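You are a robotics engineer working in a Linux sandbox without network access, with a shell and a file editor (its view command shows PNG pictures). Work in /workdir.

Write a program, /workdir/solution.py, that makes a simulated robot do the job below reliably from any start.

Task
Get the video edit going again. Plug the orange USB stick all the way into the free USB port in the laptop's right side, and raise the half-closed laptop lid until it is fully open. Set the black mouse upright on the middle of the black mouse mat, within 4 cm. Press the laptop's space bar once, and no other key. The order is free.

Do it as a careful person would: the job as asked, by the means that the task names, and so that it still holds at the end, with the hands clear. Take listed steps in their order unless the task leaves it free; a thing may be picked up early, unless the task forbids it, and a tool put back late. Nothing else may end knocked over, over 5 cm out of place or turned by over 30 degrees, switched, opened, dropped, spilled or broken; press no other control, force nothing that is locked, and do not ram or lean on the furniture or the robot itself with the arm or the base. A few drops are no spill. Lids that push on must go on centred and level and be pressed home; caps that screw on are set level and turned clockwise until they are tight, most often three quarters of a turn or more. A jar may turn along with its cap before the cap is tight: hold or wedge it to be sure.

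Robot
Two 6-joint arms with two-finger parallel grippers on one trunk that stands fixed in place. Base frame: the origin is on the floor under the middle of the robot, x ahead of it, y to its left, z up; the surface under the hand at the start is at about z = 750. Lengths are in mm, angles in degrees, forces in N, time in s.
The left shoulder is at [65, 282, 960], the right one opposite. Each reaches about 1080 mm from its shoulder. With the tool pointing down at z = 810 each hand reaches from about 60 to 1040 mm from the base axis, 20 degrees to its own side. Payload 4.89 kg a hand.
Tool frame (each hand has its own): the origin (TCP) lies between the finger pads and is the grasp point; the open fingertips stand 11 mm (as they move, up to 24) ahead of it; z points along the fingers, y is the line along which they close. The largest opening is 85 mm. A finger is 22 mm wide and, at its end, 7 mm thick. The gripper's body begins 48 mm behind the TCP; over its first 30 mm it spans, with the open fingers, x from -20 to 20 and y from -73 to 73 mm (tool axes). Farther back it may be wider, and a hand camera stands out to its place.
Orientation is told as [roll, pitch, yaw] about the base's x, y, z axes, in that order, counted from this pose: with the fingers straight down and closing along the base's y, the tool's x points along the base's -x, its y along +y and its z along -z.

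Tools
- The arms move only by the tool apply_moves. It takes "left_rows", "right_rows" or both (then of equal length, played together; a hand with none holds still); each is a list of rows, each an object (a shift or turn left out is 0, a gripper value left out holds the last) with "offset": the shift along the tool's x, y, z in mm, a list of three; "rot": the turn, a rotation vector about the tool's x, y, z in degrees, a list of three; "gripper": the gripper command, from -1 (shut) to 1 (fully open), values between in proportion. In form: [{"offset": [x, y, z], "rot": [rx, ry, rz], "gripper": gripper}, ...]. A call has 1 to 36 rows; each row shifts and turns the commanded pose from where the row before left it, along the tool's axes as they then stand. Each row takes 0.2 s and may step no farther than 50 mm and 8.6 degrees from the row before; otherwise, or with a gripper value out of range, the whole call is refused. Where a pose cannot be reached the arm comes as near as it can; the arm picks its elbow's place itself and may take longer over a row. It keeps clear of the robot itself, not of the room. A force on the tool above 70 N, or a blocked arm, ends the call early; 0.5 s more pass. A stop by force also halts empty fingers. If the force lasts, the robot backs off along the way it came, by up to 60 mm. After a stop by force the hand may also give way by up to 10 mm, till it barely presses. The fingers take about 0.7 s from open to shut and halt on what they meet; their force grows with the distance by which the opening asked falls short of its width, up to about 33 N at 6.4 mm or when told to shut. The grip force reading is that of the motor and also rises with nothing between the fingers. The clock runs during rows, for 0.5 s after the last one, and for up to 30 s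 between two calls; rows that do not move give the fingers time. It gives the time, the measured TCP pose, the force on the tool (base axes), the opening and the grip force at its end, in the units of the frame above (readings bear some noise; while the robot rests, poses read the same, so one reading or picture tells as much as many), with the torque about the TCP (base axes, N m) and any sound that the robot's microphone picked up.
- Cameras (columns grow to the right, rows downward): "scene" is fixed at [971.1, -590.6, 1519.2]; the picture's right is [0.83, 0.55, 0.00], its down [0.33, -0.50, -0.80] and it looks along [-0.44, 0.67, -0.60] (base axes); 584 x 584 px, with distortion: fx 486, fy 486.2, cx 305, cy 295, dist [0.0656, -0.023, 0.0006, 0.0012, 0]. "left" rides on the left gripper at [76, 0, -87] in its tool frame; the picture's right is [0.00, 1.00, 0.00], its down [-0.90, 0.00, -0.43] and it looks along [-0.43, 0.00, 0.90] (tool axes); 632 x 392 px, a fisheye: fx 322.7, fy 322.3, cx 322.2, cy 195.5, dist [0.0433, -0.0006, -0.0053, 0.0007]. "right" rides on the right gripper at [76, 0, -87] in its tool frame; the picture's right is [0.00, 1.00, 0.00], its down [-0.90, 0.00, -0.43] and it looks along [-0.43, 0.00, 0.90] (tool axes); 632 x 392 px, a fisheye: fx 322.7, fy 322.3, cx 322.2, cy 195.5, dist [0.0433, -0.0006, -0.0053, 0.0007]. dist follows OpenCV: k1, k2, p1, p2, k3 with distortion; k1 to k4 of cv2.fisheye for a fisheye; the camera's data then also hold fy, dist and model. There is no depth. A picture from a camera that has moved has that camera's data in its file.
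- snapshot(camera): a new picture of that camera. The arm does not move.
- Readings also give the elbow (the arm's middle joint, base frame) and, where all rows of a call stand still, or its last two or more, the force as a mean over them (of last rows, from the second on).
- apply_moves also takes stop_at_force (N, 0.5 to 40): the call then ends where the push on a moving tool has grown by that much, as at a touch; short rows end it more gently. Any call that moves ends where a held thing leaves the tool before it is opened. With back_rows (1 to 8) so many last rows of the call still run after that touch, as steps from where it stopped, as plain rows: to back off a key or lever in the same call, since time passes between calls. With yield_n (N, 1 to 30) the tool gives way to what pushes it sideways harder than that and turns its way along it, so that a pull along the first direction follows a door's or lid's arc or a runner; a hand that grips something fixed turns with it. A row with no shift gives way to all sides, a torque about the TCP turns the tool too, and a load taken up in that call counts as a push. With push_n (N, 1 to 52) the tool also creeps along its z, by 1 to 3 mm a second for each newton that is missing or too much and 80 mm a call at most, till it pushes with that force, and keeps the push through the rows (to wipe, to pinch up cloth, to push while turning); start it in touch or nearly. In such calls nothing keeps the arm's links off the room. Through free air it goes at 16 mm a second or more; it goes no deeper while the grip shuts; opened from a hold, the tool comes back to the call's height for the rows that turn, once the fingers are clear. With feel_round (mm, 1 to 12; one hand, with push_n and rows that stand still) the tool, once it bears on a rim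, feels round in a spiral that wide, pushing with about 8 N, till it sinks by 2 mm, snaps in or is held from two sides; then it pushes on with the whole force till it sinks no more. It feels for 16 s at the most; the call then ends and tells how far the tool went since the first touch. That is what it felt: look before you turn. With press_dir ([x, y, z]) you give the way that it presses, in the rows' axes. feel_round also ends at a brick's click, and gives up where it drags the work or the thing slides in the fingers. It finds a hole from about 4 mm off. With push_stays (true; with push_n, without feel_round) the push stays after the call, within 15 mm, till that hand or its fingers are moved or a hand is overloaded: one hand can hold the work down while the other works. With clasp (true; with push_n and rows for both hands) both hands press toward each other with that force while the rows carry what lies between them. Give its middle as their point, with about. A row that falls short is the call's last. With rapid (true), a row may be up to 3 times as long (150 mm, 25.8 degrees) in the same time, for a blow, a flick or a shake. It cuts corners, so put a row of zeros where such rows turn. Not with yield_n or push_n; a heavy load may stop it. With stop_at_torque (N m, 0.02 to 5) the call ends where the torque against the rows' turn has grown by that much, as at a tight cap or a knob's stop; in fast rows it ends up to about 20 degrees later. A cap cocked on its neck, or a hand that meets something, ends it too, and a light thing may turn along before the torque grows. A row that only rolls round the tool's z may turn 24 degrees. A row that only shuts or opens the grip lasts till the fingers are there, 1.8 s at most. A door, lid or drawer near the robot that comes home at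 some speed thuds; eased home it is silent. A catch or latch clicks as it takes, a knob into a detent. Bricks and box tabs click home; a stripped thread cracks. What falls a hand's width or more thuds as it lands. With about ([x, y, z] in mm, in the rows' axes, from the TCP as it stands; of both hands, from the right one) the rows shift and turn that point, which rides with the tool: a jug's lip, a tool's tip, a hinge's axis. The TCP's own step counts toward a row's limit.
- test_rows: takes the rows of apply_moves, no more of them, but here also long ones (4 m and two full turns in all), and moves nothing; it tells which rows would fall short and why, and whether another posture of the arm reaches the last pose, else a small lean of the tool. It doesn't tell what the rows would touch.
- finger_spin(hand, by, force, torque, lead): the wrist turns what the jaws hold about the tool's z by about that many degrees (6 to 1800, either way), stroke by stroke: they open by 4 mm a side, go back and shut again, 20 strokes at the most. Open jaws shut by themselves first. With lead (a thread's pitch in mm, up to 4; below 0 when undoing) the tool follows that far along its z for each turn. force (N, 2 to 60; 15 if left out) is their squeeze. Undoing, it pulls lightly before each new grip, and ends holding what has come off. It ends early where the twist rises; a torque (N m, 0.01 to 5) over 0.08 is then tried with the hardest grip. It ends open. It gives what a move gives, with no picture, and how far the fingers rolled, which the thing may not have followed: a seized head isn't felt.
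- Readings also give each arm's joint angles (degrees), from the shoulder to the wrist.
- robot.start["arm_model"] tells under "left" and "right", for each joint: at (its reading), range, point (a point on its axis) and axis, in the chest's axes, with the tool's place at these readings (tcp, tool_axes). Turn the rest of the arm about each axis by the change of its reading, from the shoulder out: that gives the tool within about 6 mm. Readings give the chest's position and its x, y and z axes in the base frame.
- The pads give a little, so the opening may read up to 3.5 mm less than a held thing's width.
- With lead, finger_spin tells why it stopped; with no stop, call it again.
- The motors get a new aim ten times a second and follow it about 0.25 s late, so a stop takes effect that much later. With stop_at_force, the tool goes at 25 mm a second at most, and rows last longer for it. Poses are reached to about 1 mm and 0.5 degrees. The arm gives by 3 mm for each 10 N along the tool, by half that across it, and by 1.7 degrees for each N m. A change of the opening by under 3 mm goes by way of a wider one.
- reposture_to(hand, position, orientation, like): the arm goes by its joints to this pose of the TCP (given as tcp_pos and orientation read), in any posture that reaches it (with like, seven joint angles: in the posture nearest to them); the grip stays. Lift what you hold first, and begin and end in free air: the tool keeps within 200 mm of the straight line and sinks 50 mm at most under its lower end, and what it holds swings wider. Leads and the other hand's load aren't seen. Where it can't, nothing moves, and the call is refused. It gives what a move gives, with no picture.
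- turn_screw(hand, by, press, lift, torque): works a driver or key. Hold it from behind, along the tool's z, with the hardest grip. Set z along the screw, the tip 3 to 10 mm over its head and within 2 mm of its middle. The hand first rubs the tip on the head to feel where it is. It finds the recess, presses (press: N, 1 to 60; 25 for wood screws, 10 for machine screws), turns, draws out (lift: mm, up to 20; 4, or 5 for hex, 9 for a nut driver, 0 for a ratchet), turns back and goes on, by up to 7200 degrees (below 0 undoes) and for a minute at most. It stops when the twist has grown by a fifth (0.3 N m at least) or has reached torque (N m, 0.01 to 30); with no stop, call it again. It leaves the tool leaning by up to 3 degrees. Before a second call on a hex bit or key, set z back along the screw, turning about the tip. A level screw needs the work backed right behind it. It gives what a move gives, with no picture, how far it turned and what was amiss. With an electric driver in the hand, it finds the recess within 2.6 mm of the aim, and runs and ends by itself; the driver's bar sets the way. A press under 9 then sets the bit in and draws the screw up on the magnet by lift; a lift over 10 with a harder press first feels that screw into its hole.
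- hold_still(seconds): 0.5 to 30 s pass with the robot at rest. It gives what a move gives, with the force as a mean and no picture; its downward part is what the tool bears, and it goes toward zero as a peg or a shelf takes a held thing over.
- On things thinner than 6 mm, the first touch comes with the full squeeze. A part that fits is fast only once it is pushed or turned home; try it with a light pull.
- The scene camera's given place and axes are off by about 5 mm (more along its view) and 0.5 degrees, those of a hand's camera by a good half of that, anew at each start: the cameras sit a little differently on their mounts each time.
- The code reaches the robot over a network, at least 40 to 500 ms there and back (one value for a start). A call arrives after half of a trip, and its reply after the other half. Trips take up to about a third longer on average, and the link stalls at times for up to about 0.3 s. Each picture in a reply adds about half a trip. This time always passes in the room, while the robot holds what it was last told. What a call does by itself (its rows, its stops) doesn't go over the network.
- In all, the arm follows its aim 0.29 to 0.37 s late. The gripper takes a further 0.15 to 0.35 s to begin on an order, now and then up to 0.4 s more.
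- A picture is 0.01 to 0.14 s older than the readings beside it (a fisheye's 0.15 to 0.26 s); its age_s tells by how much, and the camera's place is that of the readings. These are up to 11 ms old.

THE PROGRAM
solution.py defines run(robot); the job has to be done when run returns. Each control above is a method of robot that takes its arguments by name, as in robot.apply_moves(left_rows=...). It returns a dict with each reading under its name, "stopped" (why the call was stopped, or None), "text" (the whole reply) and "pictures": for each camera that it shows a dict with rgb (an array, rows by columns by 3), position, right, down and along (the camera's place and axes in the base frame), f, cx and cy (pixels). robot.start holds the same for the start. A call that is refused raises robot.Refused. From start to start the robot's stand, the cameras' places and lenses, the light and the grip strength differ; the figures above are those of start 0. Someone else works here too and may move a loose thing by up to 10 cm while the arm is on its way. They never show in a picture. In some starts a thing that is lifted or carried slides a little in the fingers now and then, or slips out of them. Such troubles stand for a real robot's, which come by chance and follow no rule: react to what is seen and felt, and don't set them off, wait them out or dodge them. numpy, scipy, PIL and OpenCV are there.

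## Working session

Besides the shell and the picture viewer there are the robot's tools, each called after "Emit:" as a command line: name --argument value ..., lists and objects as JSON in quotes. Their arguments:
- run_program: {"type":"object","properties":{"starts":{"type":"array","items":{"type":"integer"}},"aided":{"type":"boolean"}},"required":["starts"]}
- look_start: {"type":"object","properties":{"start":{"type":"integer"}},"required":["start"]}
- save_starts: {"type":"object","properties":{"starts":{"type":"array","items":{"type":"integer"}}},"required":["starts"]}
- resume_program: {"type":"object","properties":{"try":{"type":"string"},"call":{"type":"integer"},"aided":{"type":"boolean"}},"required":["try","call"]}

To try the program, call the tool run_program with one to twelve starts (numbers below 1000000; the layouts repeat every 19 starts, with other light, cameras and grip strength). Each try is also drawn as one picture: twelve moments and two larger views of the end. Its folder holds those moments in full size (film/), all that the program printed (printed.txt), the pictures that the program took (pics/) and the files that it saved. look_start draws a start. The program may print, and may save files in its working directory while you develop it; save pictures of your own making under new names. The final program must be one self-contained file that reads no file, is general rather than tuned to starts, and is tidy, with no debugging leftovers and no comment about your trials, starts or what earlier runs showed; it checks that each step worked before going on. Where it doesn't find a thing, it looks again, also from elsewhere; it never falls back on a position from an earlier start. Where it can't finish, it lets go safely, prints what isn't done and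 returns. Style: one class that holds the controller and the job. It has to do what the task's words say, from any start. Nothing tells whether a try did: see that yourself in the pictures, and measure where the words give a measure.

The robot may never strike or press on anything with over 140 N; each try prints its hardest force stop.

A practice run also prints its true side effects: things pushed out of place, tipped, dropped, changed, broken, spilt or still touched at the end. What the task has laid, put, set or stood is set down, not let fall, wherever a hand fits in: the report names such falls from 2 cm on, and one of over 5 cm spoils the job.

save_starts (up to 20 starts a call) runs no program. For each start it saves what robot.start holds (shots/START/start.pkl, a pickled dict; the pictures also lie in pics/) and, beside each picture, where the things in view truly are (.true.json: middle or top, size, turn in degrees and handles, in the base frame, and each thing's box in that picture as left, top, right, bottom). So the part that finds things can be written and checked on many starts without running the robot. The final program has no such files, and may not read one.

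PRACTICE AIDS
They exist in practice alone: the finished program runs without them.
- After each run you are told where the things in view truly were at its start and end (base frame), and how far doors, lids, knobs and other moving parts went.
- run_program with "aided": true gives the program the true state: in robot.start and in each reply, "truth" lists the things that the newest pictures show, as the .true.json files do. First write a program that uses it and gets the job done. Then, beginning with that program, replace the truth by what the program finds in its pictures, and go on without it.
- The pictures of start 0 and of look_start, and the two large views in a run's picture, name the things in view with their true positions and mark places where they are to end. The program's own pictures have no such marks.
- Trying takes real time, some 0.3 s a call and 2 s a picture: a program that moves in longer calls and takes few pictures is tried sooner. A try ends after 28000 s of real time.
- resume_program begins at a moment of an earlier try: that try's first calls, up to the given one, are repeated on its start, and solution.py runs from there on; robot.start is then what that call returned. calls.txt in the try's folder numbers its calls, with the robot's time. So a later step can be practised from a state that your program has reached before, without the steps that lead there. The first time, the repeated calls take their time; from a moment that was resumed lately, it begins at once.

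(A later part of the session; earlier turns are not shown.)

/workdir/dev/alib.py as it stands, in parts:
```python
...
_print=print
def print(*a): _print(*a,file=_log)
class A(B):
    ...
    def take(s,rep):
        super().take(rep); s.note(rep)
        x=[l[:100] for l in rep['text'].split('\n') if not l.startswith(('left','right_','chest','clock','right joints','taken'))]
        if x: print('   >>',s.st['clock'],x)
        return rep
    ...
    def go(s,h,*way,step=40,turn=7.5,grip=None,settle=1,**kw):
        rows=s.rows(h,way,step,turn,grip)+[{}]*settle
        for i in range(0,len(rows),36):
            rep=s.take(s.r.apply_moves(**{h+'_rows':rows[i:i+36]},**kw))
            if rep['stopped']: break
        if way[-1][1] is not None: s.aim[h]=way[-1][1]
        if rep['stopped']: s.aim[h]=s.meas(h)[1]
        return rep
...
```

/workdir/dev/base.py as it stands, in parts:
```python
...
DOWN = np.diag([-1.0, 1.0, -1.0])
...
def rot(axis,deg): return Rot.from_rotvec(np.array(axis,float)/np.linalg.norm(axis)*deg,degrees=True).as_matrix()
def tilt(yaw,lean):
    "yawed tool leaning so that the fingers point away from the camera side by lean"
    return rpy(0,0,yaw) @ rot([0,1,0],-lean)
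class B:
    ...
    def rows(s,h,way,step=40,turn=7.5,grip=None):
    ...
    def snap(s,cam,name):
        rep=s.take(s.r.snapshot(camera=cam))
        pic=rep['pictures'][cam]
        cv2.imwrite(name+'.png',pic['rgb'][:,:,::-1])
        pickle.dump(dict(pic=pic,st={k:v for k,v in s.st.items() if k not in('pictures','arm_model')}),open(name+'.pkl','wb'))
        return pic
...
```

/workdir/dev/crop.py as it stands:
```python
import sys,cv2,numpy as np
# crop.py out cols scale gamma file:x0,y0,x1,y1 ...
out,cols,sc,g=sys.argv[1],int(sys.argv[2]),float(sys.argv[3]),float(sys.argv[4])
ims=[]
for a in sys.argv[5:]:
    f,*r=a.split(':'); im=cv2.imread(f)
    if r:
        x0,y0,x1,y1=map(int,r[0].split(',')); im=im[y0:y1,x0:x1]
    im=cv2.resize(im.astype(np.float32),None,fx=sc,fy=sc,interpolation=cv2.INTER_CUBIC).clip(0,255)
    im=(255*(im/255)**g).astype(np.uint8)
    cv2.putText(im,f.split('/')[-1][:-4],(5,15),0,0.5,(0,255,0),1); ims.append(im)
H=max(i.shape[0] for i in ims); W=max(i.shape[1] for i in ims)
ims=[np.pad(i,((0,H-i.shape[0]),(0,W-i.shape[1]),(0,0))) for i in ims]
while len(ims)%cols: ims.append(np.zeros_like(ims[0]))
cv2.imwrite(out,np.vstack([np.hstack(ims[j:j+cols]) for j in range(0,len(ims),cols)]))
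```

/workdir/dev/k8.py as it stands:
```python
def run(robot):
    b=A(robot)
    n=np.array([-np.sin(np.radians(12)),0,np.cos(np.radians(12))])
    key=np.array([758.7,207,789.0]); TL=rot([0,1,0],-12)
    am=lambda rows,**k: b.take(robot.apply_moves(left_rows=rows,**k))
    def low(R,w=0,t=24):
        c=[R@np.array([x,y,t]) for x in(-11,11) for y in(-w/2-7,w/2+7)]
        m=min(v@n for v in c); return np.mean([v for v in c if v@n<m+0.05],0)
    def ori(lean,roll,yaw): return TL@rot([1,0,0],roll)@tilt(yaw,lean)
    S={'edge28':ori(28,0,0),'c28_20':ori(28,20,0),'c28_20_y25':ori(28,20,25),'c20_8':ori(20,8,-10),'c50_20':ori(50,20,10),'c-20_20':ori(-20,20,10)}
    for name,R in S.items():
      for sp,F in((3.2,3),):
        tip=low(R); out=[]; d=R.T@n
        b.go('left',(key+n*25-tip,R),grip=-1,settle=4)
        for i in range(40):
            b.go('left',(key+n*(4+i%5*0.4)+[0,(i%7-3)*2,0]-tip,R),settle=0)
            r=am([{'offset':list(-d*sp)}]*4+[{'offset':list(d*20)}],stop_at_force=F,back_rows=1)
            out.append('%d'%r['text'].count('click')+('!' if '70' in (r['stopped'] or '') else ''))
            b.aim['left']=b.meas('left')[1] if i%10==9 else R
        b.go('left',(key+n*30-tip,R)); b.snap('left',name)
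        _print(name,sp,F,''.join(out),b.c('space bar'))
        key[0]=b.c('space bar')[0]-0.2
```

Emit:
resume_program --try "010_start10" --call 16 --aided true

```text
start 10: the program crashed; ended at 86 s after 38 calls; force stops 0; side effects: none; picture: runs/018_start10/film.png
truly, at the start (base frame, mm): usb stick middle [537.0, -100.0, 754.0], turned 90.0 degrees; laptop lid middle [777.0, 200.0, 850.0], turned to 30.0 degrees (shut 0.0, open 108.0); computer mouse middle [435.0, -250.0, 761.0], turned -90.0 degrees; mouse mat top [701.0, -149.0, 753.0], turned -99.0 degrees; main mouse button middle [465.0, -236.0, 775.0], slid to -0.0 (shut 0.0, open 1.0); scroll wheel middle [467.0, -250.0, 775.0], turned to -0.0 degrees (shut 0.0, open 360.0); menu mouse button middle [465.0, -265.0, 774.0], slid to -0.0 (shut 0.0, open 1.0); mouse battery cover middle [411.0, -250.0, 775.0], turned -90.0 degrees; flask lid middle [550.0, -520.0, 922.0], turned -90.0 degrees; monitor screen middle [863.0, -381.0, 970.0], turned to -0.1 degrees (shut 0.0, open 20.0)
truly, at the end (base frame, mm): usb stick middle [537.0, -100.0, 754.0], turned 90.0 degrees; laptop lid middle [941.0, 200.0, 893.0], turned to 135.0 degrees (shut 0.0, open 108.0); computer mouse middle [435.0, -250.0, 761.0], turned -90.0 degrees; mouse mat top [701.0, -149.0, 753.0], turned -99.0 degrees; space bar middle [758.0, 207.0, 788.0], slid to -0.0 (shut 0.0, open 1.0); letter b key middle [777.0, 214.0, 792.0], slid to -0.0 (shut 0.0, open 1.0); letter n key middle [777.0, 195.0, 792.0], slid to -0.0 (shut 0.0, open 1.0); laptop middle [766.0, 200.0, 781.0], turned -90.0 degrees; letter v key middle [777.0, 233.0, 792.0], slid to -0.0 (shut 0.0, open 1.0); letter m key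 middle [777.0, 177.0, 792.0], slid to -0.0 (shut 0.0, open 1.0); letter h key middle [796.0, 205.0, 796.0], slid to -0.0 (shut 0.0, open 1.0); letter g key middle [796.0, 223.0, 796.0], slid to -0.0 (shut 0.0, open 1.0); letter j key middle [796.0, 186.0, 796.0], slid to -0.0 (shut 0.0, open 1.0); letter c key middle [777.0, 251.0, 792.0], slid to -0.0 (shut 0.0, open 1.0); comma key middle [777.0, 158.0, 792.0], slid to -0.0 (shut 0.0, open 1.0); letter f key middle [796.0, 242.0, 796.0], slid to -0.0 (shut 0.0, open 1.0)
truly, parts that move: laptop lid turns from 0 (shut) to 108 (open) degrees: 30 at the start, 30 to 135 on the way, 135 at the end; main mouse button slides from 0 (shut) to 1 (open) mm: -0 at the start, -0 to -0 on the way, -0 at the end; scroll wheel turns from 0 (shut) to 360 (open) degrees: -0 at the start, -0 to -0 on the way, -0 at the end; menu mouse button slides from 0 (shut) to 1 (open) mm: -0 at the start, -0 to -0 on the way, -0 at the end; monitor screen turns from 0 (shut) to 20 (open) degrees: -0.1 at the start, -0.1 to -0.1 on the way, -0.1 at the end; space bar slides from 0 (shut) to 1 (open) mm: -0 at the start, -0 to 1.3 on the way, -0 at the end; letter b key slides from 0 (shut) to 1 (open) mm: -0 at the start, -0 to -0 on the way, -0 at the end; letter n key slides from 0 (shut) to 1 (open) mm: -0 at the start, -0 to -0 on the way, -0 at the end
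Traceback (most recent call last):
  File "solution.py", line 97, in run
    b.go('left',(key+n*(4+i%5*0.4)+[0,(i%7-3)*2,0]-tip,R),settle=0)
    ~~~~^^^^^^^^^^^^^^^^^^^^^^^^^^^^^^^^^^^^^^^^^^^^^^^^^^^^^^^^^^^
  File "solution.py", line 68, in go
    rep=s.take(s.r.apply_moves(**{h+'_rows':rows[i:i+36]},**kw))
               ~~~~~~~~~~~~~~~^^^^^^^^^^^^^^^^^^^^^^^^^^^^^^^^^
Refused: row 1 steps farther than a row can; nothing moved
```

```bash
cd /workdir; tail -22 runs/018_start10/calls.txt | cut -c1-260; tail -12 runs/018_start10/log.txt | cut -c1-300
```

```text
32 53.8 s apply_moves
33 55.3 s apply_moves
34 56.2 s apply_moves
35 58.5 s apply_moves
36 59.5 s apply_moves
37 61.1 s apply_moves
38 62.0 s apply_moves
39 64.3 s apply_moves
40 65.2 s apply_moves
41 67.5 s apply_moves
42 68.5 s apply_moves
43 70.8 s apply_moves
44 71.8 s apply_moves
45 74.1 s apply_moves
46 75.0 s apply_moves
47 76.6 s apply_moves
48 77.5 s apply_moves
49 79.9 s apply_moves
50 80.8 s apply_moves
51 83.0 s apply_moves
52 83.9 s apply_moves
53 85.8 s apply_moves
   >> 55.3 ['heard: click', 'stopped in row 5 (left hand): the force on the tool changed by as much as was asked; the commanded p']
   >> 58.5 ['a touch in row 4; it went on from row 5', 'heard: click, click']
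   >> 61.1 ['heard: click, click', 'stopped in row 5 (left hand): the force on the tool changed by as much as was asked; the commanded p']
   >> 64.3 ['a touch in row 4; it went on from row 5', 'heard: click']
   >> 67.5 ['a touch in row 4; it went on from row 5', 'heard: click']
   >> 70.8 ['a touch in row 4; it went on from row 5', 'heard: click']
   >> 74.1 ['a touch in row 4; it went on from row 5', 'heard: click']
   >> 76.6 ['heard: click', 'stopped in row 5 (left hand): the force on the tool changed by as much as was asked; the commanded p']
   >> 79.9 ['a touch in row 4; it went on from row 5', 'heard: click']
   >> 83.0 ['a touch in row 4; it went on from row 5', 'heard: click']
   >> 83.9 ['heard: click, click']
   >> 85.8 ['a touch in row 2; it went on from row 5', 'heard: click, click']
```

```bash
cd /workdir; cat > solution.py <<'EOF'
def run(robot):
    print(robot.start['text'][:900])
    for row in ({'offset':[0,0,-1]},{'offset':[0,0,-20]},{'offset':[0,0,-45]}):
        try:
            r=robot.apply_moves(left_rows=[row]); print(r['left_tcp_pos'],r['left_orientation'])
        except robot.Refused as e: print('refused',row,e)
EOF
sed -n 60,72p runs/018_start10/solution.py; head -12 runs/018_start10/log.txt | cut -c1-200
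```

```text
        x=[l[:100] for l in rep['text'].split('\n') if not l.startswith(('left','right_','chest','clock','right joints','taken'))]
        if x: print('   >>',s.st['clock'],x)
        return rep
    def pose(s,h): return np.array(s.st[h+'_tcp_pos'],float), s.aim[h]
    def meas(s,h): return B.pose(s,h)
    def go(s,h,*way,step=40,turn=7.5,grip=None,settle=1,**kw):
        rows=s.rows(h,way,step,turn,grip)+[{}]*settle
        for i in range(0,len(rows),36):
            rep=s.take(s.r.apply_moves(**{h+'_rows':rows[i:i+36]},**kw))
            if rep['stopped']: break
        if way[-1][1] is not None: s.aim[h]=way[-1][1]
        if rep['stopped']: s.aim[h]=s.meas(h)[1]
        return rep
   >> 34.8 ['a touch in row 4; it went on from row 5', 'heard: click']
   >> 38.1 ['a touch in row 4; it went on from row 5', 'heard: click']
   >> 40.6 ['heard: click', 'stopped in row 5 (left hand): the force on the tool changed by as much as was asked; the commanded p']
   >> 43.9 ['a touch in row 4; it went on from row 5', 'heard: click']
   >> 46.4 ['heard: click', 'stopped in row 5 (left hand): the force on the tool changed by as much as was asked; the commanded p']
   >> 49.5 ['a touch in row 4; it went on from row 5', 'heard: click']
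   >> 52.8 ['a touch in row 4; it went on from row 5', 'heard: click, click']
   >> 55.3 ['heard: click', 'stopped in row 5 (left hand): the force on the tool changed by as much as was asked; the commanded p']
   >> 58.5 ['a touch in row 4; it went on from row 5', 'heard: click, click']
   >> 61.1 ['heard: click, click', 'stopped in row 5 (left hand): the force on the tool changed by as much as was asked; the commanded p']
   >> 64.3 ['a touch in row 4; it went on from row 5', 'heard: click']
   >> 67.5 ['a touch in row 4; it went on from row 5', 'heard: click']
```

Emit:
resume_program --try "018_start10" --call 53

```text
start 10: the program ran to its end; ended at 90 s after 3 calls; force stops 0; side effects: none; picture: runs/019_start10/film.png
truly, at the start (base frame, mm): usb stick middle [537.0, -100.0, 754.0], turned 90.0 degrees; laptop lid middle [777.0, 200.0, 850.0], turned to 30.0 degrees (shut 0.0, open 108.0); computer mouse middle [435.0, -250.0, 761.0], turned -90.0 degrees; mouse mat top [701.0, -149.0, 753.0], turned -99.0 degrees; main mouse button middle [465.0, -236.0, 775.0], slid to -0.0 (shut 0.0, open 1.0); scroll wheel middle [467.0, -250.0, 775.0], turned to -0.0 degrees (shut 0.0, open 360.0); menu mouse button middle [465.0, -265.0, 774.0], slid to -0.0 (shut 0.0, open 1.0); mouse battery cover middle [411.0, -250.0, 775.0], turned -90.0 degrees; flask lid middle [550.0, -520.0, 922.0], turned -90.0 degrees; monitor screen middle [863.0, -381.0, 970.0], turned to -0.1 degrees (shut 0.0, open 20.0)
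truly, at the end (base frame, mm): usb stick middle [537.0, -100.0, 754.0], turned 90.0 degrees; laptop lid middle [941.0, 200.0, 893.0], turned to 135.0 degrees (shut 0.0, open 108.0); computer mouse middle [435.0, -250.0, 761.0], turned -90.0 degrees; mouse mat top [701.0, -149.0, 753.0], turned -99.0 degrees; space bar middle [758.0, 207.0, 788.0], slid to -0.0 (shut 0.0, open 1.0); touchpad middle [699.0, 200.0, 776.0], slid to -0.0 (shut 0.0, open 1.0); letter b key middle [777.0, 214.0, 792.0], slid to -0.0 (shut 0.0, open 1.0); laptop middle [766.0, 200.0, 781.0], turned -90.0 degrees; letter n key middle [777.0, 195.0, 792.0], slid to -0.0 (shut 0.0, open 1.0); letter v key middle [777.0, 233.0, 792.0], slid to -0.0 (shut 0.0, open 1.0); letter m key middle [777.0, 177.0, 792.0], slid to -0.0 (shut 0.0, open 1.0); letter c key middle [777.0, 251.0, 792.0], slid to -0.0 (shut 0.0, open 1.0); alt key middle [758.0, 270.0, 788.0], slid to -0.0 (shut 0.0, open 1.0); second alt key middle [758.0, 144.0, 788.0], slid to -0.0 (shut 0.0, open 1.0); letter h key middle [796.0, 205.0, 796.0], slid to -0.0 (shut 0.0, open 1.0); comma key middle [777.0, 158.0, 792.0], slid to -0.0 (shut 0.0, open 1.0)
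truly, parts that move: laptop lid turns from 0 (shut) to 108 (open) degrees: 30 at the start, 30 to 135 on the way, 135 at the end; main mouse button slides from 0 (shut) to 1 (open) mm: -0 at the start, -0 to -0 on the way, -0 at the end; scroll wheel turns from 0 (shut) to 360 (open) degrees: -0 at the start, -0 to -0 on the way, -0 at the end; menu mouse button slides from 0 (shut) to 1 (open) mm: -0 at the start, -0 to -0 on the way, -0 at the end; monitor screen turns from 0 (shut) to 20 (open) degrees: -0.1 at the start, -0.1 to -0.1 on the way, -0.1 at the end; space bar slides from 0 (shut) to 1 (open) mm: -0 at the start, -0 to 1.3 on the way, -0 at the end; letter b key slides from 0 (shut) to 1 (open) mm: -0 at the start, -0 to -0 on the way, -0 at the end; letter n key slides from 0 (shut) to 1 (open) mm: -0 at the start, -0 to -0 on the way, -0 at the end
clock: 87.5
left_tcp_pos: [747.5, 206.1, 832.6]
left_orientation: [0.1, -40.0, -0.1]
left_force: [0.2, 0.4, -0.8]
left_ft_torque: [-0.03, 0.01, 0.01]
left_gripper_width: 0.0
left_gripper_force: 20.9
left_joint angles: [8.4, 39.8, 0.0, 108.0, 187.5, 95.5, 6.4]
left_elbow: [324.6, 374.9, 1282.4]
right_tcp_pos: [531.2, -179.0, 1180.0]
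right_orientation: [0.0, 0.0, 0.0]
right_force: [0.6, 0.7, -0.3]
right_ft_torque: [-0.05, -0.02, 0.03]
right_gripper_width: 85.0
right_gripper_force: 0.1
right_joint angles: [12.4, 2.9, 0.0, 81.6, 84.5, 90.0, 12.4]
right_elbow: [82.7, -412.2, 1385.1]
left joints allow a turn about the tool's z of: [180.0, -160.0]
a touch in row 4; it went on from row 5
chest position: [-0.0, 0.1, 960.1]
chest axes: [[1.0, 0.0, 0.0], [0.0, 1.0, 0.0], [0.0, 0.0, 1.0]]
heard: click
[747.5, 206.2, 834.0] [0.1, -40.0, -0.1]
[733.4, 207.0, 849.0] [0.1, -40.0, -0.1]
[704.9, 207.1, 883.9] [0.0, -40.0, 0.0]
```

```bash
cd /workdir; python - <<'EOF'
s=open('dev/alib.py').read()
s=s.replace("""            rep=s.take(s.r.apply_moves(**{h+'_rows':rows[i:i+36]},**kw))
""","""            try: rep=s.take(s.r.apply_moves(**{h+'_rows':rows[i:i+36]},**kw))
            except s.r.Refused as e:
                _print('REFUSED',e,rows[i:i+2],s.last['text'][:700]); rep=s.take(s.r.hold_still(seconds=0.5)); _print(rep['text'][:200]); return rep
""")
open('dev/alib.py','w').write(s)
s=open('dev/k8.py').read()
s=s.replace("list(-d*sp)}]*4","list(-d*sp)}]*7").replace("R),settle=0)","R),settle=1)")
s=s.replace("            out.append(","            print(b.st['left_tcp_pos'],b.st['left_orientation'],r['stopped'])\n            out.append(")
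open('dev/k8.py','w').write(s)
EOF
cat dev/base.py dev/alib.py dev/k8.py > solution.py
```

```text
(no output)
```

Emit:
resume_program --try "010_start10" --call 16 --aided true

```text
start 10: the program crashed; ended at 78 s after 30 calls; force stops 0; side effects: none; picture: runs/020_start10/film.png
truly, at the start (base frame, mm): usb stick middle [537.0, -100.0, 754.0], turned 90.0 degrees; laptop lid middle [777.0, 200.0, 850.0], turned to 30.0 degrees (shut 0.0, open 108.0); computer mouse middle [435.0, -250.0, 761.0], turned -90.0 degrees; mouse mat top [701.0, -149.0, 753.0], turned -99.0 degrees; main mouse button middle [465.0, -236.0, 775.0], slid to -0.0 (shut 0.0, open 1.0); scroll wheel middle [467.0, -250.0, 775.0], turned to -0.0 degrees (shut 0.0, open 360.0); menu mouse button middle [465.0, -265.0, 774.0], slid to -0.0 (shut 0.0, open 1.0); mouse battery cover middle [411.0, -250.0, 775.0], turned -90.0 degrees; flask lid middle [550.0, -520.0, 922.0], turned -90.0 degrees; monitor screen middle [863.0, -381.0, 970.0], turned to -0.1 degrees (shut 0.0, open 20.0)
truly, at the end (base frame, mm): usb stick middle [537.0, -100.0, 754.0], turned 90.0 degrees; laptop lid middle [941.0, 200.0, 893.0], turned to 135.0 degrees (shut 0.0, open 108.0); computer mouse middle [435.0, -250.0, 761.0], turned -90.0 degrees; mouse mat top [701.0, -149.0, 753.0], turned -99.0 degrees; space bar middle [758.0, 207.0, 788.0], slid to -0.0 (shut 0.0, open 1.0); letter b key middle [777.0, 214.0, 792.0], slid to -0.0 (shut 0.0, open 1.0); letter n key middle [777.0, 195.0, 792.0], slid to -0.0 (shut 0.0, open 1.0); letter v key middle [777.0, 233.0, 792.0], slid to -0.0 (shut 0.0, open 1.0); laptop middle [766.0, 200.0, 781.0], turned -90.0 degrees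; letter m key middle [777.0, 177.0, 792.0], slid to -0.0 (shut 0.0, open 1.0); letter h key middle [796.0, 205.0, 796.0], slid to -0.0 (shut 0.0, open 1.0); letter g key middle [796.0, 223.0, 796.0], slid to -0.0 (shut 0.0, open 1.0); letter c key middle [777.0, 251.0, 792.0], slid to -0.0 (shut 0.0, open 1.0); letter j key middle [796.0, 186.0, 796.0], slid to -0.0 (shut 0.0, open 1.0); letter f key middle [796.0, 242.0, 796.0], slid to -0.0 (shut 0.0, open 1.0); comma key middle [777.0, 158.0, 792.0], slid to -0.0 (shut 0.0, open 1.0)
truly, parts that move: laptop lid turns from 0 (shut) to 108 (open) degrees: 30 at the start, 30 to 135 on the way, 135 at the end; main mouse button slides from 0 (shut) to 1 (open) mm: -0 at the start, -0 to -0 on the way, -0 at the end; scroll wheel turns from 0 (shut) to 360 (open) degrees: -0 at the start, -0 to -0 on the way, -0 at the end; menu mouse button slides from 0 (shut) to 1 (open) mm: -0 at the start, -0 to -0 on the way, -0 at the end; monitor screen turns from 0 (shut) to 20 (open) degrees: -0.1 at the start, -0.1 to -0.1 on the way, -0.1 at the end; space bar slides from 0 (shut) to 1 (open) mm: -0 at the start, -0 to 0.3 on the way, -0 at the end; letter b key slides from 0 (shut) to 1 (open) mm: -0 at the start, -0 to -0 on the way, -0 at the end; letter n key slides from 0 (shut) to 1 (open) mm: -0 at the start, -0 to -0 on the way, -0 at the end
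REFUSED row 1 steps farther than a row can; nothing moved [{'offset': [9.651778934197932, 2.300000000000011, 18.998712614093613], 'rot': [0.0, 0.0, 0.0]}, {}] clock: 76.2
left_tcp_pos: [745.8, 210.7, 840.3]
left_orientation: [0.1, -40.0, -0.1]
left_force: [0.7, -0.6, 0.5]
left_ft_torque: [0.02, -0.02, -0.03]
left_gripper_width: 0.2
left_gripper_force: 21.6
left_joint angles: [8.0, 38.7, 0.0, 108.6, 187.0, 95.2, 6.1]
left_elbow: [323.5, 375.3, 1291.7]
right_tcp_pos: [531.3, -179.0, 1180.0]
right_orientation: [0.0, 0.0, 0.0]
right_force: [0.2, 0.0, -0.7]
right_ft_torque: [-0.05, 0.02, 0.0]
right_gripper_width: 85.0
right_gripper_force: 0.1
right_joint angles: [12.4, 2.9, 0.0, 81.6, 84.5, 90.0, 12.4]
right_elbow: [82.7, -412.2, 1385.1]
left joints allow a turn about the tool's z of: [0.0, 0.0]
a touch in row 2; it went on from row 8
chest position: [
clock: 77.5
left_tcp_pos: [745.8, 210.4, 840.7]
left_orientation: [0.1, -39.9, -0.1]
left_force: [0.6, 0.3, -0.4]
left_mean force: [0.0, -0.1, 0.03]
left_ft_torque: [-0.01, -0.01, 0.01]
left_gripper_w
Traceback (most recent call last):
  File "solution.py", line 100, in run
    r=am([{'offset':list(-d*sp)}]*7+[{'offset':list(d*20)}],stop_at_force=F,back_rows=1)
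  File "solution.py", line 88, in <lambda>
    am=lambda rows,**k: b.take(robot.apply_moves(left_rows=rows,**k))
                               ~~~~~~~~~~~~~~~~~^^^^^^^^^^^^^^^^^^^^
Refused: row 8 steps farther than a row can; nothing moved
```

```bash
cd /workdir; cut -c1-200 runs/020_start10/log.txt; tail -32 runs/020_start10/calls.txt | tr '\n' ' '
```

```text
   >> 35.0 ['a touch in row 4; it went on from row 8', 'heard: click']
[747.1, 201.7, 832.4] [-0.3, -40.0, 0.3] None
   >> 38.4 ['a touch in row 4; it went on from row 8', 'heard: click']
[748.3, 203.2, 832.2] [-0.3, -39.9, 0.3] None
   >> 42.0 ['a touch in row 5; it went on from row 8', 'heard: click, click']
[747.6, 204.6, 833.2] [0.0, -39.9, 0.0] None
   >> 45.4 ['a touch in row 4; it went on from row 8', 'heard: click']
[748.3, 207.5, 833.1] [0.1, -39.9, -0.1] None
   >> 48.9 ['a touch in row 5; it went on from row 8', 'heard: click']
[747.1, 208.8, 832.3] [0.1, -39.9, -0.1] None
   >> 52.4 ['a touch in row 4; it went on from row 8', 'heard: click']
[748.4, 211.2, 832.6] [0.1, -39.9, -0.1] None
   >> 55.8 ['a touch in row 4; it went on from row 8', 'heard: click']
[747.7, 212.9, 832.2] [0.1, -39.9, -0.1] None
   >> 59.4 ['a touch in row 4; it went on from row 8', 'heard: click']
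[748.4, 199.7, 832.2] [0.2, -39.9, -0.1] None
   >> 63.1 ['a touch in row 5; it went on from row 8', 'heard: click']
[747.9, 203.5, 833.2] [0.1, -39.9, -0.1] None
   >> 66.5 ['a touch in row 4; it went on from row 8', 'heard: click']
[748.0, 205.0, 832.8] [0.1, -39.9, -0.1] None
   >> 69.9 ['a touch in row 4; it went on from row 8', 'heard: click']
[746.8, 207.6, 833.8] [0.1, -39.9, -0.1] None
   >> 73.2 ['a touch in row 3; it went on from row 8', 'heard: click, click']
[747.1, 209.2, 834.7] [0.1, -39.9, -0.1] None
   >> 76.2 ['a touch in row 2; it went on from row 8', 'heard: click']
[745.8, 210.7, 840.3] [0.1, -40.0, -0.1] None
13 25.5 s snapshot 14 27.5 s apply_moves 15 27.6 s snapshot 16 29.8 s apply_moves 17 31.6 s apply_moves 18 32.7 s apply_moves 19 35.0 s apply_moves 20 36.1 s apply_moves 21 38.4 s apply_moves 22 39.5 s apply_moves 23 42.0 s apply_moves 24 43.1 s apply_moves 25 45.4 s apply_moves 26 46.6 s apply_moves 27 48.9 s apply_moves 28 50.1 s apply_moves 29 52.4 s apply_moves 30 53.5 s apply_moves 31 55.8 s apply_moves 32 56.9 s apply_moves 33 59.4 s apply_moves 34 60.5 s apply_moves 35 63.1 s apply_moves 36 64.2 s apply_moves 37 66.5 s apply_moves 38 67.7 s apply_moves 39 69.9 s apply_moves 40 71.0 s apply_moves 41 73.2 s apply_moves 42 74.3 s apply_moves 43 76.2 s apply_moves 44 77.5 s hold_still 
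```

```bash
cd /workdir
cat > dev/k8.py <<'EOF'
n=np.array([-np.sin(np.radians(12)),0,np.cos(np.radians(12))]); TL=rot([0,1,0],-12)
def low(R,w=0,t=24):
    c=[R@np.array([x,y,t]) for x in(-11,11) for y in(-w/2-7,w/2+7)]
    m=min(v@n for v in c); return np.mean([v for v in c if v@n<m+0.05],0)
def ori(lean,roll,yaw): return TL@rot([1,0,0],roll)@tilt(yaw,lean)
def trial(robot,S,N):
    b=A(robot); key=np.array([758.7,207,789.0])
    am=lambda rows,**k: b.take(robot.apply_moves(left_rows=rows,**k))
    for name,(R,f) in S.items():
        tip=low(R); out=[]; d=R.T@n
        b.go('left',(key+n*25-tip,R),grip=-1,settle=4)
        for i in range(N):
            if i%5==0:
                b.take(robot.reposture_to(hand='left',position=list(key+n*25-tip),orientation=list(Rot.from_matrix(R@DOWN).as_euler('xyz',degrees=True)),like=None) if 0 else robot.reposture_to(hand='left',position=list(key+n*25-tip),orientation=list(Rot.from_matrix(R@DOWN).as_euler('xyz',degrees=True)))); b.aim['left']=R
            b.go('left',(key+n*(5+i%5*0.4)+[0,(i%7-3)*2,0]-tip,R),settle=1)
            r=f(am,d)
            out.append('%d'%r['text'].count('click')+('!' if r['stopped'] else ''))
        b.go('left',(key+n*30-tip,R)); b.snap('left',name)
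        _print(name,''.join(out),sum(o[0]!='1' for o in out),b.c('space bar'))
        key[0]=b.c('space bar')[0]-0.2
def stopper(sp,F): return lambda am,d: am([{'offset':list(-d*sp)}]*int(22/sp)+[{'offset':list(d*20)}],stop_at_force=F,back_rows=1)
EOF
cat > dev/k9.py <<'EOF'
def run(robot):
    O={'edge28':ori(28,0,0),'c28_20':ori(28,20,0),'c28_20_y25':ori(28,20,25),'c20_8':ori(20,8,-10),'c50_20':ori(50,20,10),'c-20_20':ori(-20,20,10)}
    trial(robot,{k:(R,stopper(3.2,3)) for k,R in O.items()},40)
EOF
cat dev/base.py dev/alib.py dev/k8.py dev/k9.py > solution.py
```

```text
(no output)
```

Emit:
resume_program --try "010_start10" --call 16 --aided true

```text
start 10: the program ran to its end; ended at 953 s after 546 calls; force stops 0; side effects: pressed on desk with the arm or base; picture: runs/021_start10/film.png
truly, at the start (base frame, mm): usb stick middle [537.0, -100.0, 754.0], turned 90.0 degrees; laptop lid middle [777.0, 200.0, 850.0], turned to 30.0 degrees (shut 0.0, open 108.0); computer mouse middle [435.0, -250.0, 761.0], turned -90.0 degrees; mouse mat top [701.0, -149.0, 753.0], turned -99.0 degrees; main mouse button middle [465.0, -236.0, 775.0], slid to -0.0 (shut 0.0, open 1.0); scroll wheel middle [467.0, -250.0, 775.0], turned to -0.0 degrees (shut 0.0, open 360.0); menu mouse button middle [465.0, -265.0, 774.0], slid to -0.0 (shut 0.0, open 1.0); mouse battery cover middle [411.0, -250.0, 775.0], turned -90.0 degrees; flask lid middle [550.0, -520.0, 922.0], turned -90.0 degrees; monitor screen middle [863.0, -381.0, 970.0], turned to -0.1 degrees (shut 0.0, open 20.0)
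truly, at the end (base frame, mm): usb stick middle [537.0, -100.0, 754.0], turned 90.0 degrees; laptop lid middle [942.0, 200.0, 892.0], turned to 135.0 degrees (shut 0.0, open 108.0); computer mouse middle [435.0, -250.0, 761.0], turned -90.0 degrees; mouse mat top [701.0, -149.0, 753.0], turned -99.0 degrees; space bar middle [759.0, 207.0, 788.0], slid to -0.0 (shut 0.0, open 1.0); letter n key middle [777.0, 195.0, 792.0], slid to -0.0 (shut 0.0, open 1.0); letter b key middle [777.0, 214.0, 792.0], slid to -0.0 (shut 0.0, open 1.0); laptop middle [766.0, 200.0, 781.0], turned -90.0 degrees; letter m key middle [777.0, 177.0, 792.0], slid to -0.0 (shut 0.0, open 1.0); letter v key middle [777.0, 232.0, 792.0], slid to -0.0 (shut 0.0, open 1.0); letter h key middle [796.0, 205.0, 795.0], slid to -0.0 (shut 0.0, open 1.0); letter j key middle [796.0, 186.0, 795.0], slid to -0.0 (shut 0.0, open 1.0); letter g key middle [796.0, 223.0, 795.0], slid to -0.0 (shut 0.0, open 1.0); comma key middle [777.0, 158.0, 792.0], slid to -0.0 (shut 0.0, open 1.0); letter c key middle [777.0, 251.0, 792.0], slid to -0.0 (shut 0.0, open 1.0); letter k key middle [796.0, 167.0, 795.0], slid to -0.0 (shut 0.0, open 1.0)
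truly, parts that move: laptop lid turns from 0 (shut) to 108 (open) degrees: 30 at the start, 30 to 135 on the way, 135 at the end; main mouse button slides from 0 (shut) to 1 (open) mm: -0 at the start, -0 to -0 on the way, -0 at the end; scroll wheel turns from 0 (shut) to 360 (open) degrees: -0 at the start, -0 to -0 on the way, -0 at the end; menu mouse button slides from 0 (shut) to 1 (open) mm: -0 at the start, -0 to -0 on the way, -0 at the end; monitor screen turns from 0 (shut) to 20 (open) degrees: -0.1 at the start, -0.1 to -0.1 on the way, -0.1 at the end; space bar slides from 0 (shut) to 1 (open) mm: -0 at the start, -0 to -0 on the way, -0 at the end; letter b key slides from 0 (shut) to 1 (open) mm: -0 at the start, -0 to -0 on the way, -0 at the end; letter n key slides from 0 (shut) to 1 (open) mm: -0 at the start, -0 to -0 on the way, -0 at the end
edge28 1112111112111221211111111111111111112111 6 [759. 207. 788.]
c28_20 1111111111111111111111111111111111111111 0 [759. 207. 788.]
c28_20_y25 1111111111111111111111111111111111111111 0 [758. 207. 788.]
c20_8 1111111111111111112111111111111111122111 3 [758. 207. 788.]
c50_20 0!0!0!0!0!0!0!0!0!0!0!0!0!0!0!0!0!0!0!0!0!0!0!0!0!0!0!0!0!0!0!0!0!0!0!0!0!0!0!0! 40 [758. 207. 788.]
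c-20_20 1111111111111111111111111111211111111111 1 [759. 207. 788.]
```

```bash
cd /workdir
cat > dev/k9.py <<'EOF'
def run(robot):
    O={'c28_20':ori(28,20,0),'c28_20_y25':ori(28,20,25),'c25_30':ori(25,30,0),'c20_-25':ori(20,-25,0)}
    trial(robot,{k:(R,stopper(3.2,3)) for k,R in O.items()},90)
EOF
cat dev/base.py dev/alib.py dev/k8.py dev/k9.py > solution.py
```

```text
(no output)
```

Emit:
resume_program --try "010_start10" --call 16 --aided true

```text
start 10: the program ran to its end; ended at 1428 s after 804 calls; force stops 0; side effects: none; picture: runs/022_start10/film.png
truly, at the start (base frame, mm): usb stick middle [537.0, -100.0, 754.0], turned 90.0 degrees; laptop lid middle [777.0, 200.0, 850.0], turned to 30.0 degrees (shut 0.0, open 108.0); computer mouse middle [435.0, -250.0, 761.0], turned -90.0 degrees; mouse mat top [701.0, -149.0, 753.0], turned -99.0 degrees; main mouse button middle [465.0, -236.0, 775.0], slid to -0.0 (shut 0.0, open 1.0); scroll wheel middle [467.0, -250.0, 775.0], turned to -0.0 degrees (shut 0.0, open 360.0); menu mouse button middle [465.0, -265.0, 774.0], slid to -0.0 (shut 0.0, open 1.0); mouse battery cover middle [411.0, -250.0, 775.0], turned -90.0 degrees; flask lid middle [550.0, -520.0, 922.0], turned -90.0 degrees; monitor screen middle [863.0, -381.0, 970.0], turned to -0.1 degrees (shut 0.0, open 20.0)
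truly, at the end (base frame, mm): usb stick middle [537.0, -100.0, 754.0], turned 90.0 degrees; laptop lid middle [941.0, 200.0, 892.0], turned to 135.0 degrees (shut 0.0, open 108.0); computer mouse middle [435.0, -250.0, 761.0], turned -90.0 degrees; mouse mat top [701.0, -149.0, 753.0], turned -99.0 degrees; space bar middle [758.0, 207.0, 788.0], slid to -0.0 (shut 0.0, open 1.0); letter b key middle [777.0, 214.0, 792.0], slid to -0.0 (shut 0.0, open 1.0); letter n key middle [777.0, 195.0, 792.0], slid to -0.0 (shut 0.0, open 1.0); letter v key middle [777.0, 233.0, 792.0], slid to -0.0 (shut 0.0, open 1.0); laptop middle [766.0, 200.0, 781.0], turned -90.0 degrees; letter h key middle [796.0, 205.0, 795.0], slid to -0.0 (shut 0.0, open 1.0); letter g key middle [796.0, 223.0, 795.0], slid to -0.0 (shut 0.0, open 1.0); letter m key middle [777.0, 177.0, 792.0], slid to -0.0 (shut 0.0, open 1.0); letter c key middle [777.0, 251.0, 792.0], slid to -0.0 (shut 0.0, open 1.0); letter j key middle [796.0, 186.0, 795.0], slid to -0.0 (shut 0.0, open 1.0); letter f key middle [796.0, 242.0, 795.0], slid to -0.0 (shut 0.0, open 1.0); letter y key middle [814.0, 209.0, 799.0], slid to -0.0 (shut 0.0, open 1.0)
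truly, parts that move: laptop lid turns from 0 (shut) to 108 (open) degrees: 30 at the start, 30 to 135 on the way, 135 at the end; main mouse button slides from 0 (shut) to 1 (open) mm: -0 at the start, -0 to -0 on the way, -0 at the end; scroll wheel turns from 0 (shut) to 360 (open) degrees: -0 at the start, -0 to -0 on the way, -0 at the end; menu mouse button slides from 0 (shut) to 1 (open) mm: -0 at the start, -0 to -0 on the way, -0 at the end; monitor screen turns from 0 (shut) to 20 (open) degrees: -0.1 at the start, -0.1 to -0.1 on the way, -0.1 at the end; space bar slides from 0 (shut) to 1 (open) mm: -0 at the start, -0 to -0 on the way, -0 at the end; letter b key slides from 0 (shut) to 1 (open) mm: -0 at the start, -0 to -0 on the way, -0 at the end; letter n key slides from 0 (shut) to 1 (open) mm: -0 at the start, -0 to -0 on the way, -0 at the end
c28_20 111111211111111111121111111121111111111111111111111111111111111111111111111211111112121111 6 [758. 207. 788.]
c28_20_y25 112111111111121111111111111111111111111111111111111111111111111111111111111111111111111111 2 [758. 207. 788.]
c25_30 111111111111111111111111111111111212112111111111111111111111111111111111111111111111111111 3 [758. 207. 788.]
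c20_-25 111111111112111111111111111111111112111111112111111111111111111121111111112111111111111111 5 [758. 207. 788.]
```

```bash
cd /workdir; cat > dev/k9.py <<'EOF'
def run(robot):
    Y=ori(28,20,25)
    def st(sp,F,back): return lambda am,d: am([{'offset':list(-d*sp)}]*min(34,int(22/sp))+[{'offset':list(d*back)}],stop_at_force=F,back_rows=1)
    S={'sp1.6':(Y,st(1.6,1.5,20)),'sp.7':(Y,st(0.7,1.5,20)),'sp5':(Y,st(5,1.5,20)),'sp3.2F1.5':(Y,st(3.2,1.5,20)),'back40':(Y,st(3.2,3,40)),
       'y50':(ori(25,22,50),st(3.2,3,20)),'y-25':(ori(25,22,-25),st(3.2,3,20)),'r35y25':(ori(25,35,25),st(3.2,3,20))}
    trial(robot,S,100)
EOF
cat dev/base.py dev/alib.py dev/k8.py dev/k9.py > solution.py
```

```text
(no output)
```

Emit:
resume_program --try "010_start10" --call 16 --aided true

```text
start 10: the program ran to its end; ended at 3369 s after 1784 calls; force stops 0; side effects: none; picture: runs/023_start10/film.png
truly, at the start (base frame, mm): usb stick middle [537.0, -100.0, 754.0], turned 90.0 degrees; laptop lid middle [777.0, 200.0, 850.0], turned to 30.0 degrees (shut 0.0, open 108.0); computer mouse middle [435.0, -250.0, 761.0], turned -90.0 degrees; mouse mat top [701.0, -149.0, 753.0], turned -99.0 degrees; main mouse button middle [465.0, -236.0, 775.0], slid to -0.0 (shut 0.0, open 1.0); scroll wheel middle [467.0, -250.0, 775.0], turned to -0.0 degrees (shut 0.0, open 360.0); menu mouse button middle [465.0, -265.0, 774.0], slid to -0.0 (shut 0.0, open 1.0); mouse battery cover middle [411.0, -250.0, 775.0], turned -90.0 degrees; flask lid middle [550.0, -520.0, 922.0], turned -90.0 degrees; monitor screen middle [863.0, -381.0, 970.0], turned to -0.1 degrees (shut 0.0, open 20.0)
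truly, at the end (base frame, mm): usb stick middle [537.0, -100.0, 754.0], turned 90.0 degrees; laptop lid middle [942.0, 200.0, 892.0], turned to 135.0 degrees (shut 0.0, open 108.0); computer mouse middle [435.0, -250.0, 761.0], turned -90.0 degrees; mouse mat top [701.0, -149.0, 753.0], turned -99.0 degrees; space bar middle [759.0, 207.0, 788.0], slid to -0.0 (shut 0.0, open 1.0); letter n key middle [778.0, 195.0, 792.0], slid to -0.0 (shut 0.0, open 1.0); letter b key middle [778.0, 214.0, 792.0], slid to -0.0 (shut 0.0, open 1.0); letter m key middle [778.0, 177.0, 792.0], slid to -0.0 (shut 0.0, open 1.0); laptop middle [766.0, 200.0, 781.0], turned -90.0 degrees; letter v key middle [778.0, 232.0, 792.0], slid to -0.0 (shut 0.0, open 1.0); letter h key middle [796.0, 204.0, 795.0], slid to -0.0 (shut 0.0, open 1.0); letter j key middle [796.0, 186.0, 795.0], slid to -0.0 (shut 0.0, open 1.0); comma key middle [778.0, 158.0, 792.0], slid to -0.0 (shut 0.0, open 1.0); letter g key middle [796.0, 223.0, 795.0], slid to -0.0 (shut 0.0, open 1.0); letter k key middle [797.0, 167.0, 795.0], slid to -0.0 (shut 0.0, open 1.0); second alt key middle [759.0, 144.0, 788.0], slid to -0.0 (shut 0.0, open 1.0)
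truly, parts that move: laptop lid turns from 0 (shut) to 108 (open) degrees: 30 at the start, 30 to 135 on the way, 135 at the end; main mouse button slides from 0 (shut) to 1 (open) mm: -0 at the start, -0 to -0 on the way, -0 at the end; scroll wheel turns from 0 (shut) to 360 (open) degrees: -0 at the start, -0 to -0 on the way, -0 at the end; menu mouse button slides from 0 (shut) to 1 (open) mm: -0 at the start, -0 to -0 on the way, -0 at the end; monitor screen turns from 0 (shut) to 20 (open) degrees: -0.1 at the start, -0.1 to -0.1 on the way, -0.1 at the end; space bar slides from 0 (shut) to 1 (open) mm: -0 at the start, -0 to -0 on the way, -0 at the end; letter b key slides from 0 (shut) to 1 (open) mm: -0 at the start, -0 to -0 on the way, -0 at the end; letter n key slides from 0 (shut) to 1 (open) mm: -0 at the start, -0 to -0 on the way, -0 at the end
sp1.6 1111111121211111221111111111111111111111111111211112112211111111121111111111111111212121111111121211 14 [758. 207. 788.]
sp.7 1111112211111111111111121112112111111211211212112111111122211111121111111111111211111111111111111111 15 [758. 207. 788.]
sp5 1111111111111111111111111111111111111111111111111111111111111111111111111111111111111111111111111111 0 [758. 207. 788.]
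sp3.2F1.5 1111111111111111111111112111111111111112111111111111111111211111111111111111111111111111111111111111 3 [758. 207. 788.]
back40 1111111111111111111111111111111111111121111111111111111111111111111211111211111211111111111111111111 4 [759. 207. 788.]
y50 1111111111111111111111111111111111111111111111121111111111111111111111111111111111111111111112112111 3 [759. 207. 788.]
y-25 1111111111121111211111111111111211111111111111111111111111111111111121111111111121112111111111111111 6 [759. 207. 788.]
r35y25 1111221111112111211111111111121111111111111112111121111111111111111111111111111111111111121111211112 10 [759. 207. 788.]
```

```bash
cd /workdir; cat > dev/k9.py <<'EOF'
def run(robot):
    Y=ori(28,20,25)
    def st(sp,F,back): return lambda am,d: am([{'offset':list(-d*sp)}]*5+[{'offset':list(d*back)}],stop_at_force=F,back_rows=1)
    S={'sp5':(Y,st(5,1.5,20)),'sp5F3':(Y,st(5,3,20)),'pos45':(Y,lambda am,d: am([{'offset':list(-d*10)},{'offset':list(d*20)}])),
       'pos30':(Y,lambda am,d: am([{'offset':list(-d*5.5)}]*2+[{'offset':list(d*20)}]))}
    trial(robot,S,170)
EOF
cat dev/base.py dev/alib.py dev/k8.py dev/k9.py > solution.py
```

```text
(no output)
```

Emit:
resume_program --try "010_start10" --call 16 --aided true

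```text
start 10: the program ran to its end; ended at 2145 s after 1508 calls; force stops 0; side effects: none; picture: runs/024_start10/film.png
truly, at the start (base frame, mm): usb stick middle [537.0, -100.0, 754.0], turned 90.0 degrees; laptop lid middle [777.0, 200.0, 850.0], turned to 30.0 degrees (shut 0.0, open 108.0); computer mouse middle [435.0, -250.0, 761.0], turned -90.0 degrees; mouse mat top [701.0, -149.0, 753.0], turned -99.0 degrees; main mouse button middle [465.0, -236.0, 775.0], slid to -0.0 (shut 0.0, open 1.0); scroll wheel middle [467.0, -250.0, 775.0], turned to -0.0 degrees (shut 0.0, open 360.0); menu mouse button middle [465.0, -265.0, 774.0], slid to -0.0 (shut 0.0, open 1.0); mouse battery cover middle [411.0, -250.0, 775.0], turned -90.0 degrees; flask lid middle [550.0, -520.0, 922.0], turned -90.0 degrees; monitor screen middle [863.0, -381.0, 970.0], turned to -0.1 degrees (shut 0.0, open 20.0)
truly, at the end (base frame, mm): usb stick middle [537.0, -100.0, 754.0], turned 90.0 degrees; laptop lid middle [943.0, 200.0, 892.0], turned to 135.0 degrees (shut 0.0, open 108.0); computer mouse middle [435.0, -250.0, 761.0], turned -90.0 degrees; mouse mat top [701.0, -149.0, 753.0], turned -99.0 degrees; space bar middle [760.0, 207.0, 788.0], slid to -0.0 (shut 0.0, open 1.0); letter n key middle [778.0, 195.0, 792.0], slid to -0.0 (shut 0.0, open 1.0); letter b key middle [778.0, 214.0, 792.0], slid to -0.0 (shut 0.0, open 1.0); laptop middle [767.0, 200.0, 781.0], turned -90.0 degrees; letter m key middle [778.0, 177.0, 792.0], slid to -0.0 (shut 0.0, open 1.0); letter v key middle [778.0, 232.0, 792.0], slid to -0.0 (shut 0.0, open 1.0); letter h key middle [797.0, 204.0, 795.0], slid to -0.0 (shut 0.0, open 1.0); letter j key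 middle [797.0, 186.0, 795.0], slid to -0.0 (shut 0.0, open 1.0); letter g key middle [797.0, 223.0, 795.0], slid to -0.0 (shut 0.0, open 1.0); comma key middle [778.0, 158.0, 792.0], slid to -0.0 (shut 0.0, open 1.0); letter c key middle [778.0, 251.0, 792.0], slid to -0.0 (shut 0.0, open 1.0); touchpad middle [700.0, 200.0, 776.0], slid to -0.0 (shut 0.0, open 1.0)
truly, parts that move: laptop lid turns from 0 (shut) to 108 (open) degrees: 30 at the start, 30 to 135 on the way, 135 at the end; main mouse button slides from 0 (shut) to 1 (open) mm: -0 at the start, -0 to -0 on the way, -0 at the end; scroll wheel turns from 0 (shut) to 360 (open) degrees: -0 at the start, -0 to -0 on the way, -0 at the end; menu mouse button slides from 0 (shut) to 1 (open) mm: -0 at the start, -0 to -0 on the way, -0 at the end; monitor screen turns from 0 (shut) to 20 (open) degrees: -0.1 at the start, -0.1 to -0.1 on the way, -0.1 at the end; space bar slides from 0 (shut) to 1 (open) mm: -0 at the start, -0 to -0 on the way, -0 at the end; letter b key slides from 0 (shut) to 1 (open) mm: -0 at the start, -0 to -0 on the way, -0 at the end; letter n key slides from 0 (shut) to 1 (open) mm: -0 at the start, -0 to -0 on the way, -0 at the end
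sp5 11111111111111111111111111111111111111111111111111111111111111111111111111111111111111111111111111111111111111111111111111111111111111111111111111111111111111111111111111 0 [759. 207. 788.]
sp5F3 11111111111111111111111111111111111111111111111111111111111111111111111111111111111111111111111111111111111111111111111111111111111111111111111111111111111111111111111111 0 [760. 207. 788.]
pos45 00000000001000010000010001000000000000000000000000000000100010000100000000000000100000000000000000001000000000100000000000000010000000001000000001000000000000000000000000 157 [759. 207. 788.]
pos30 11111111011110011111111101111011111111111111011101111111111011110111101111111110111111111111100111101111111110111101110011110111111111011111111101111111111111101111011111 23 [760. 207. 788.]
```

```bash
cd /workdir; python dev/crop.py dev/v.png 3 0.8 0.8 runs/010_start5/{S00,T0,G0,H0,I0,J0,K0,Q,R3}.png
```

```text
(no output)
```

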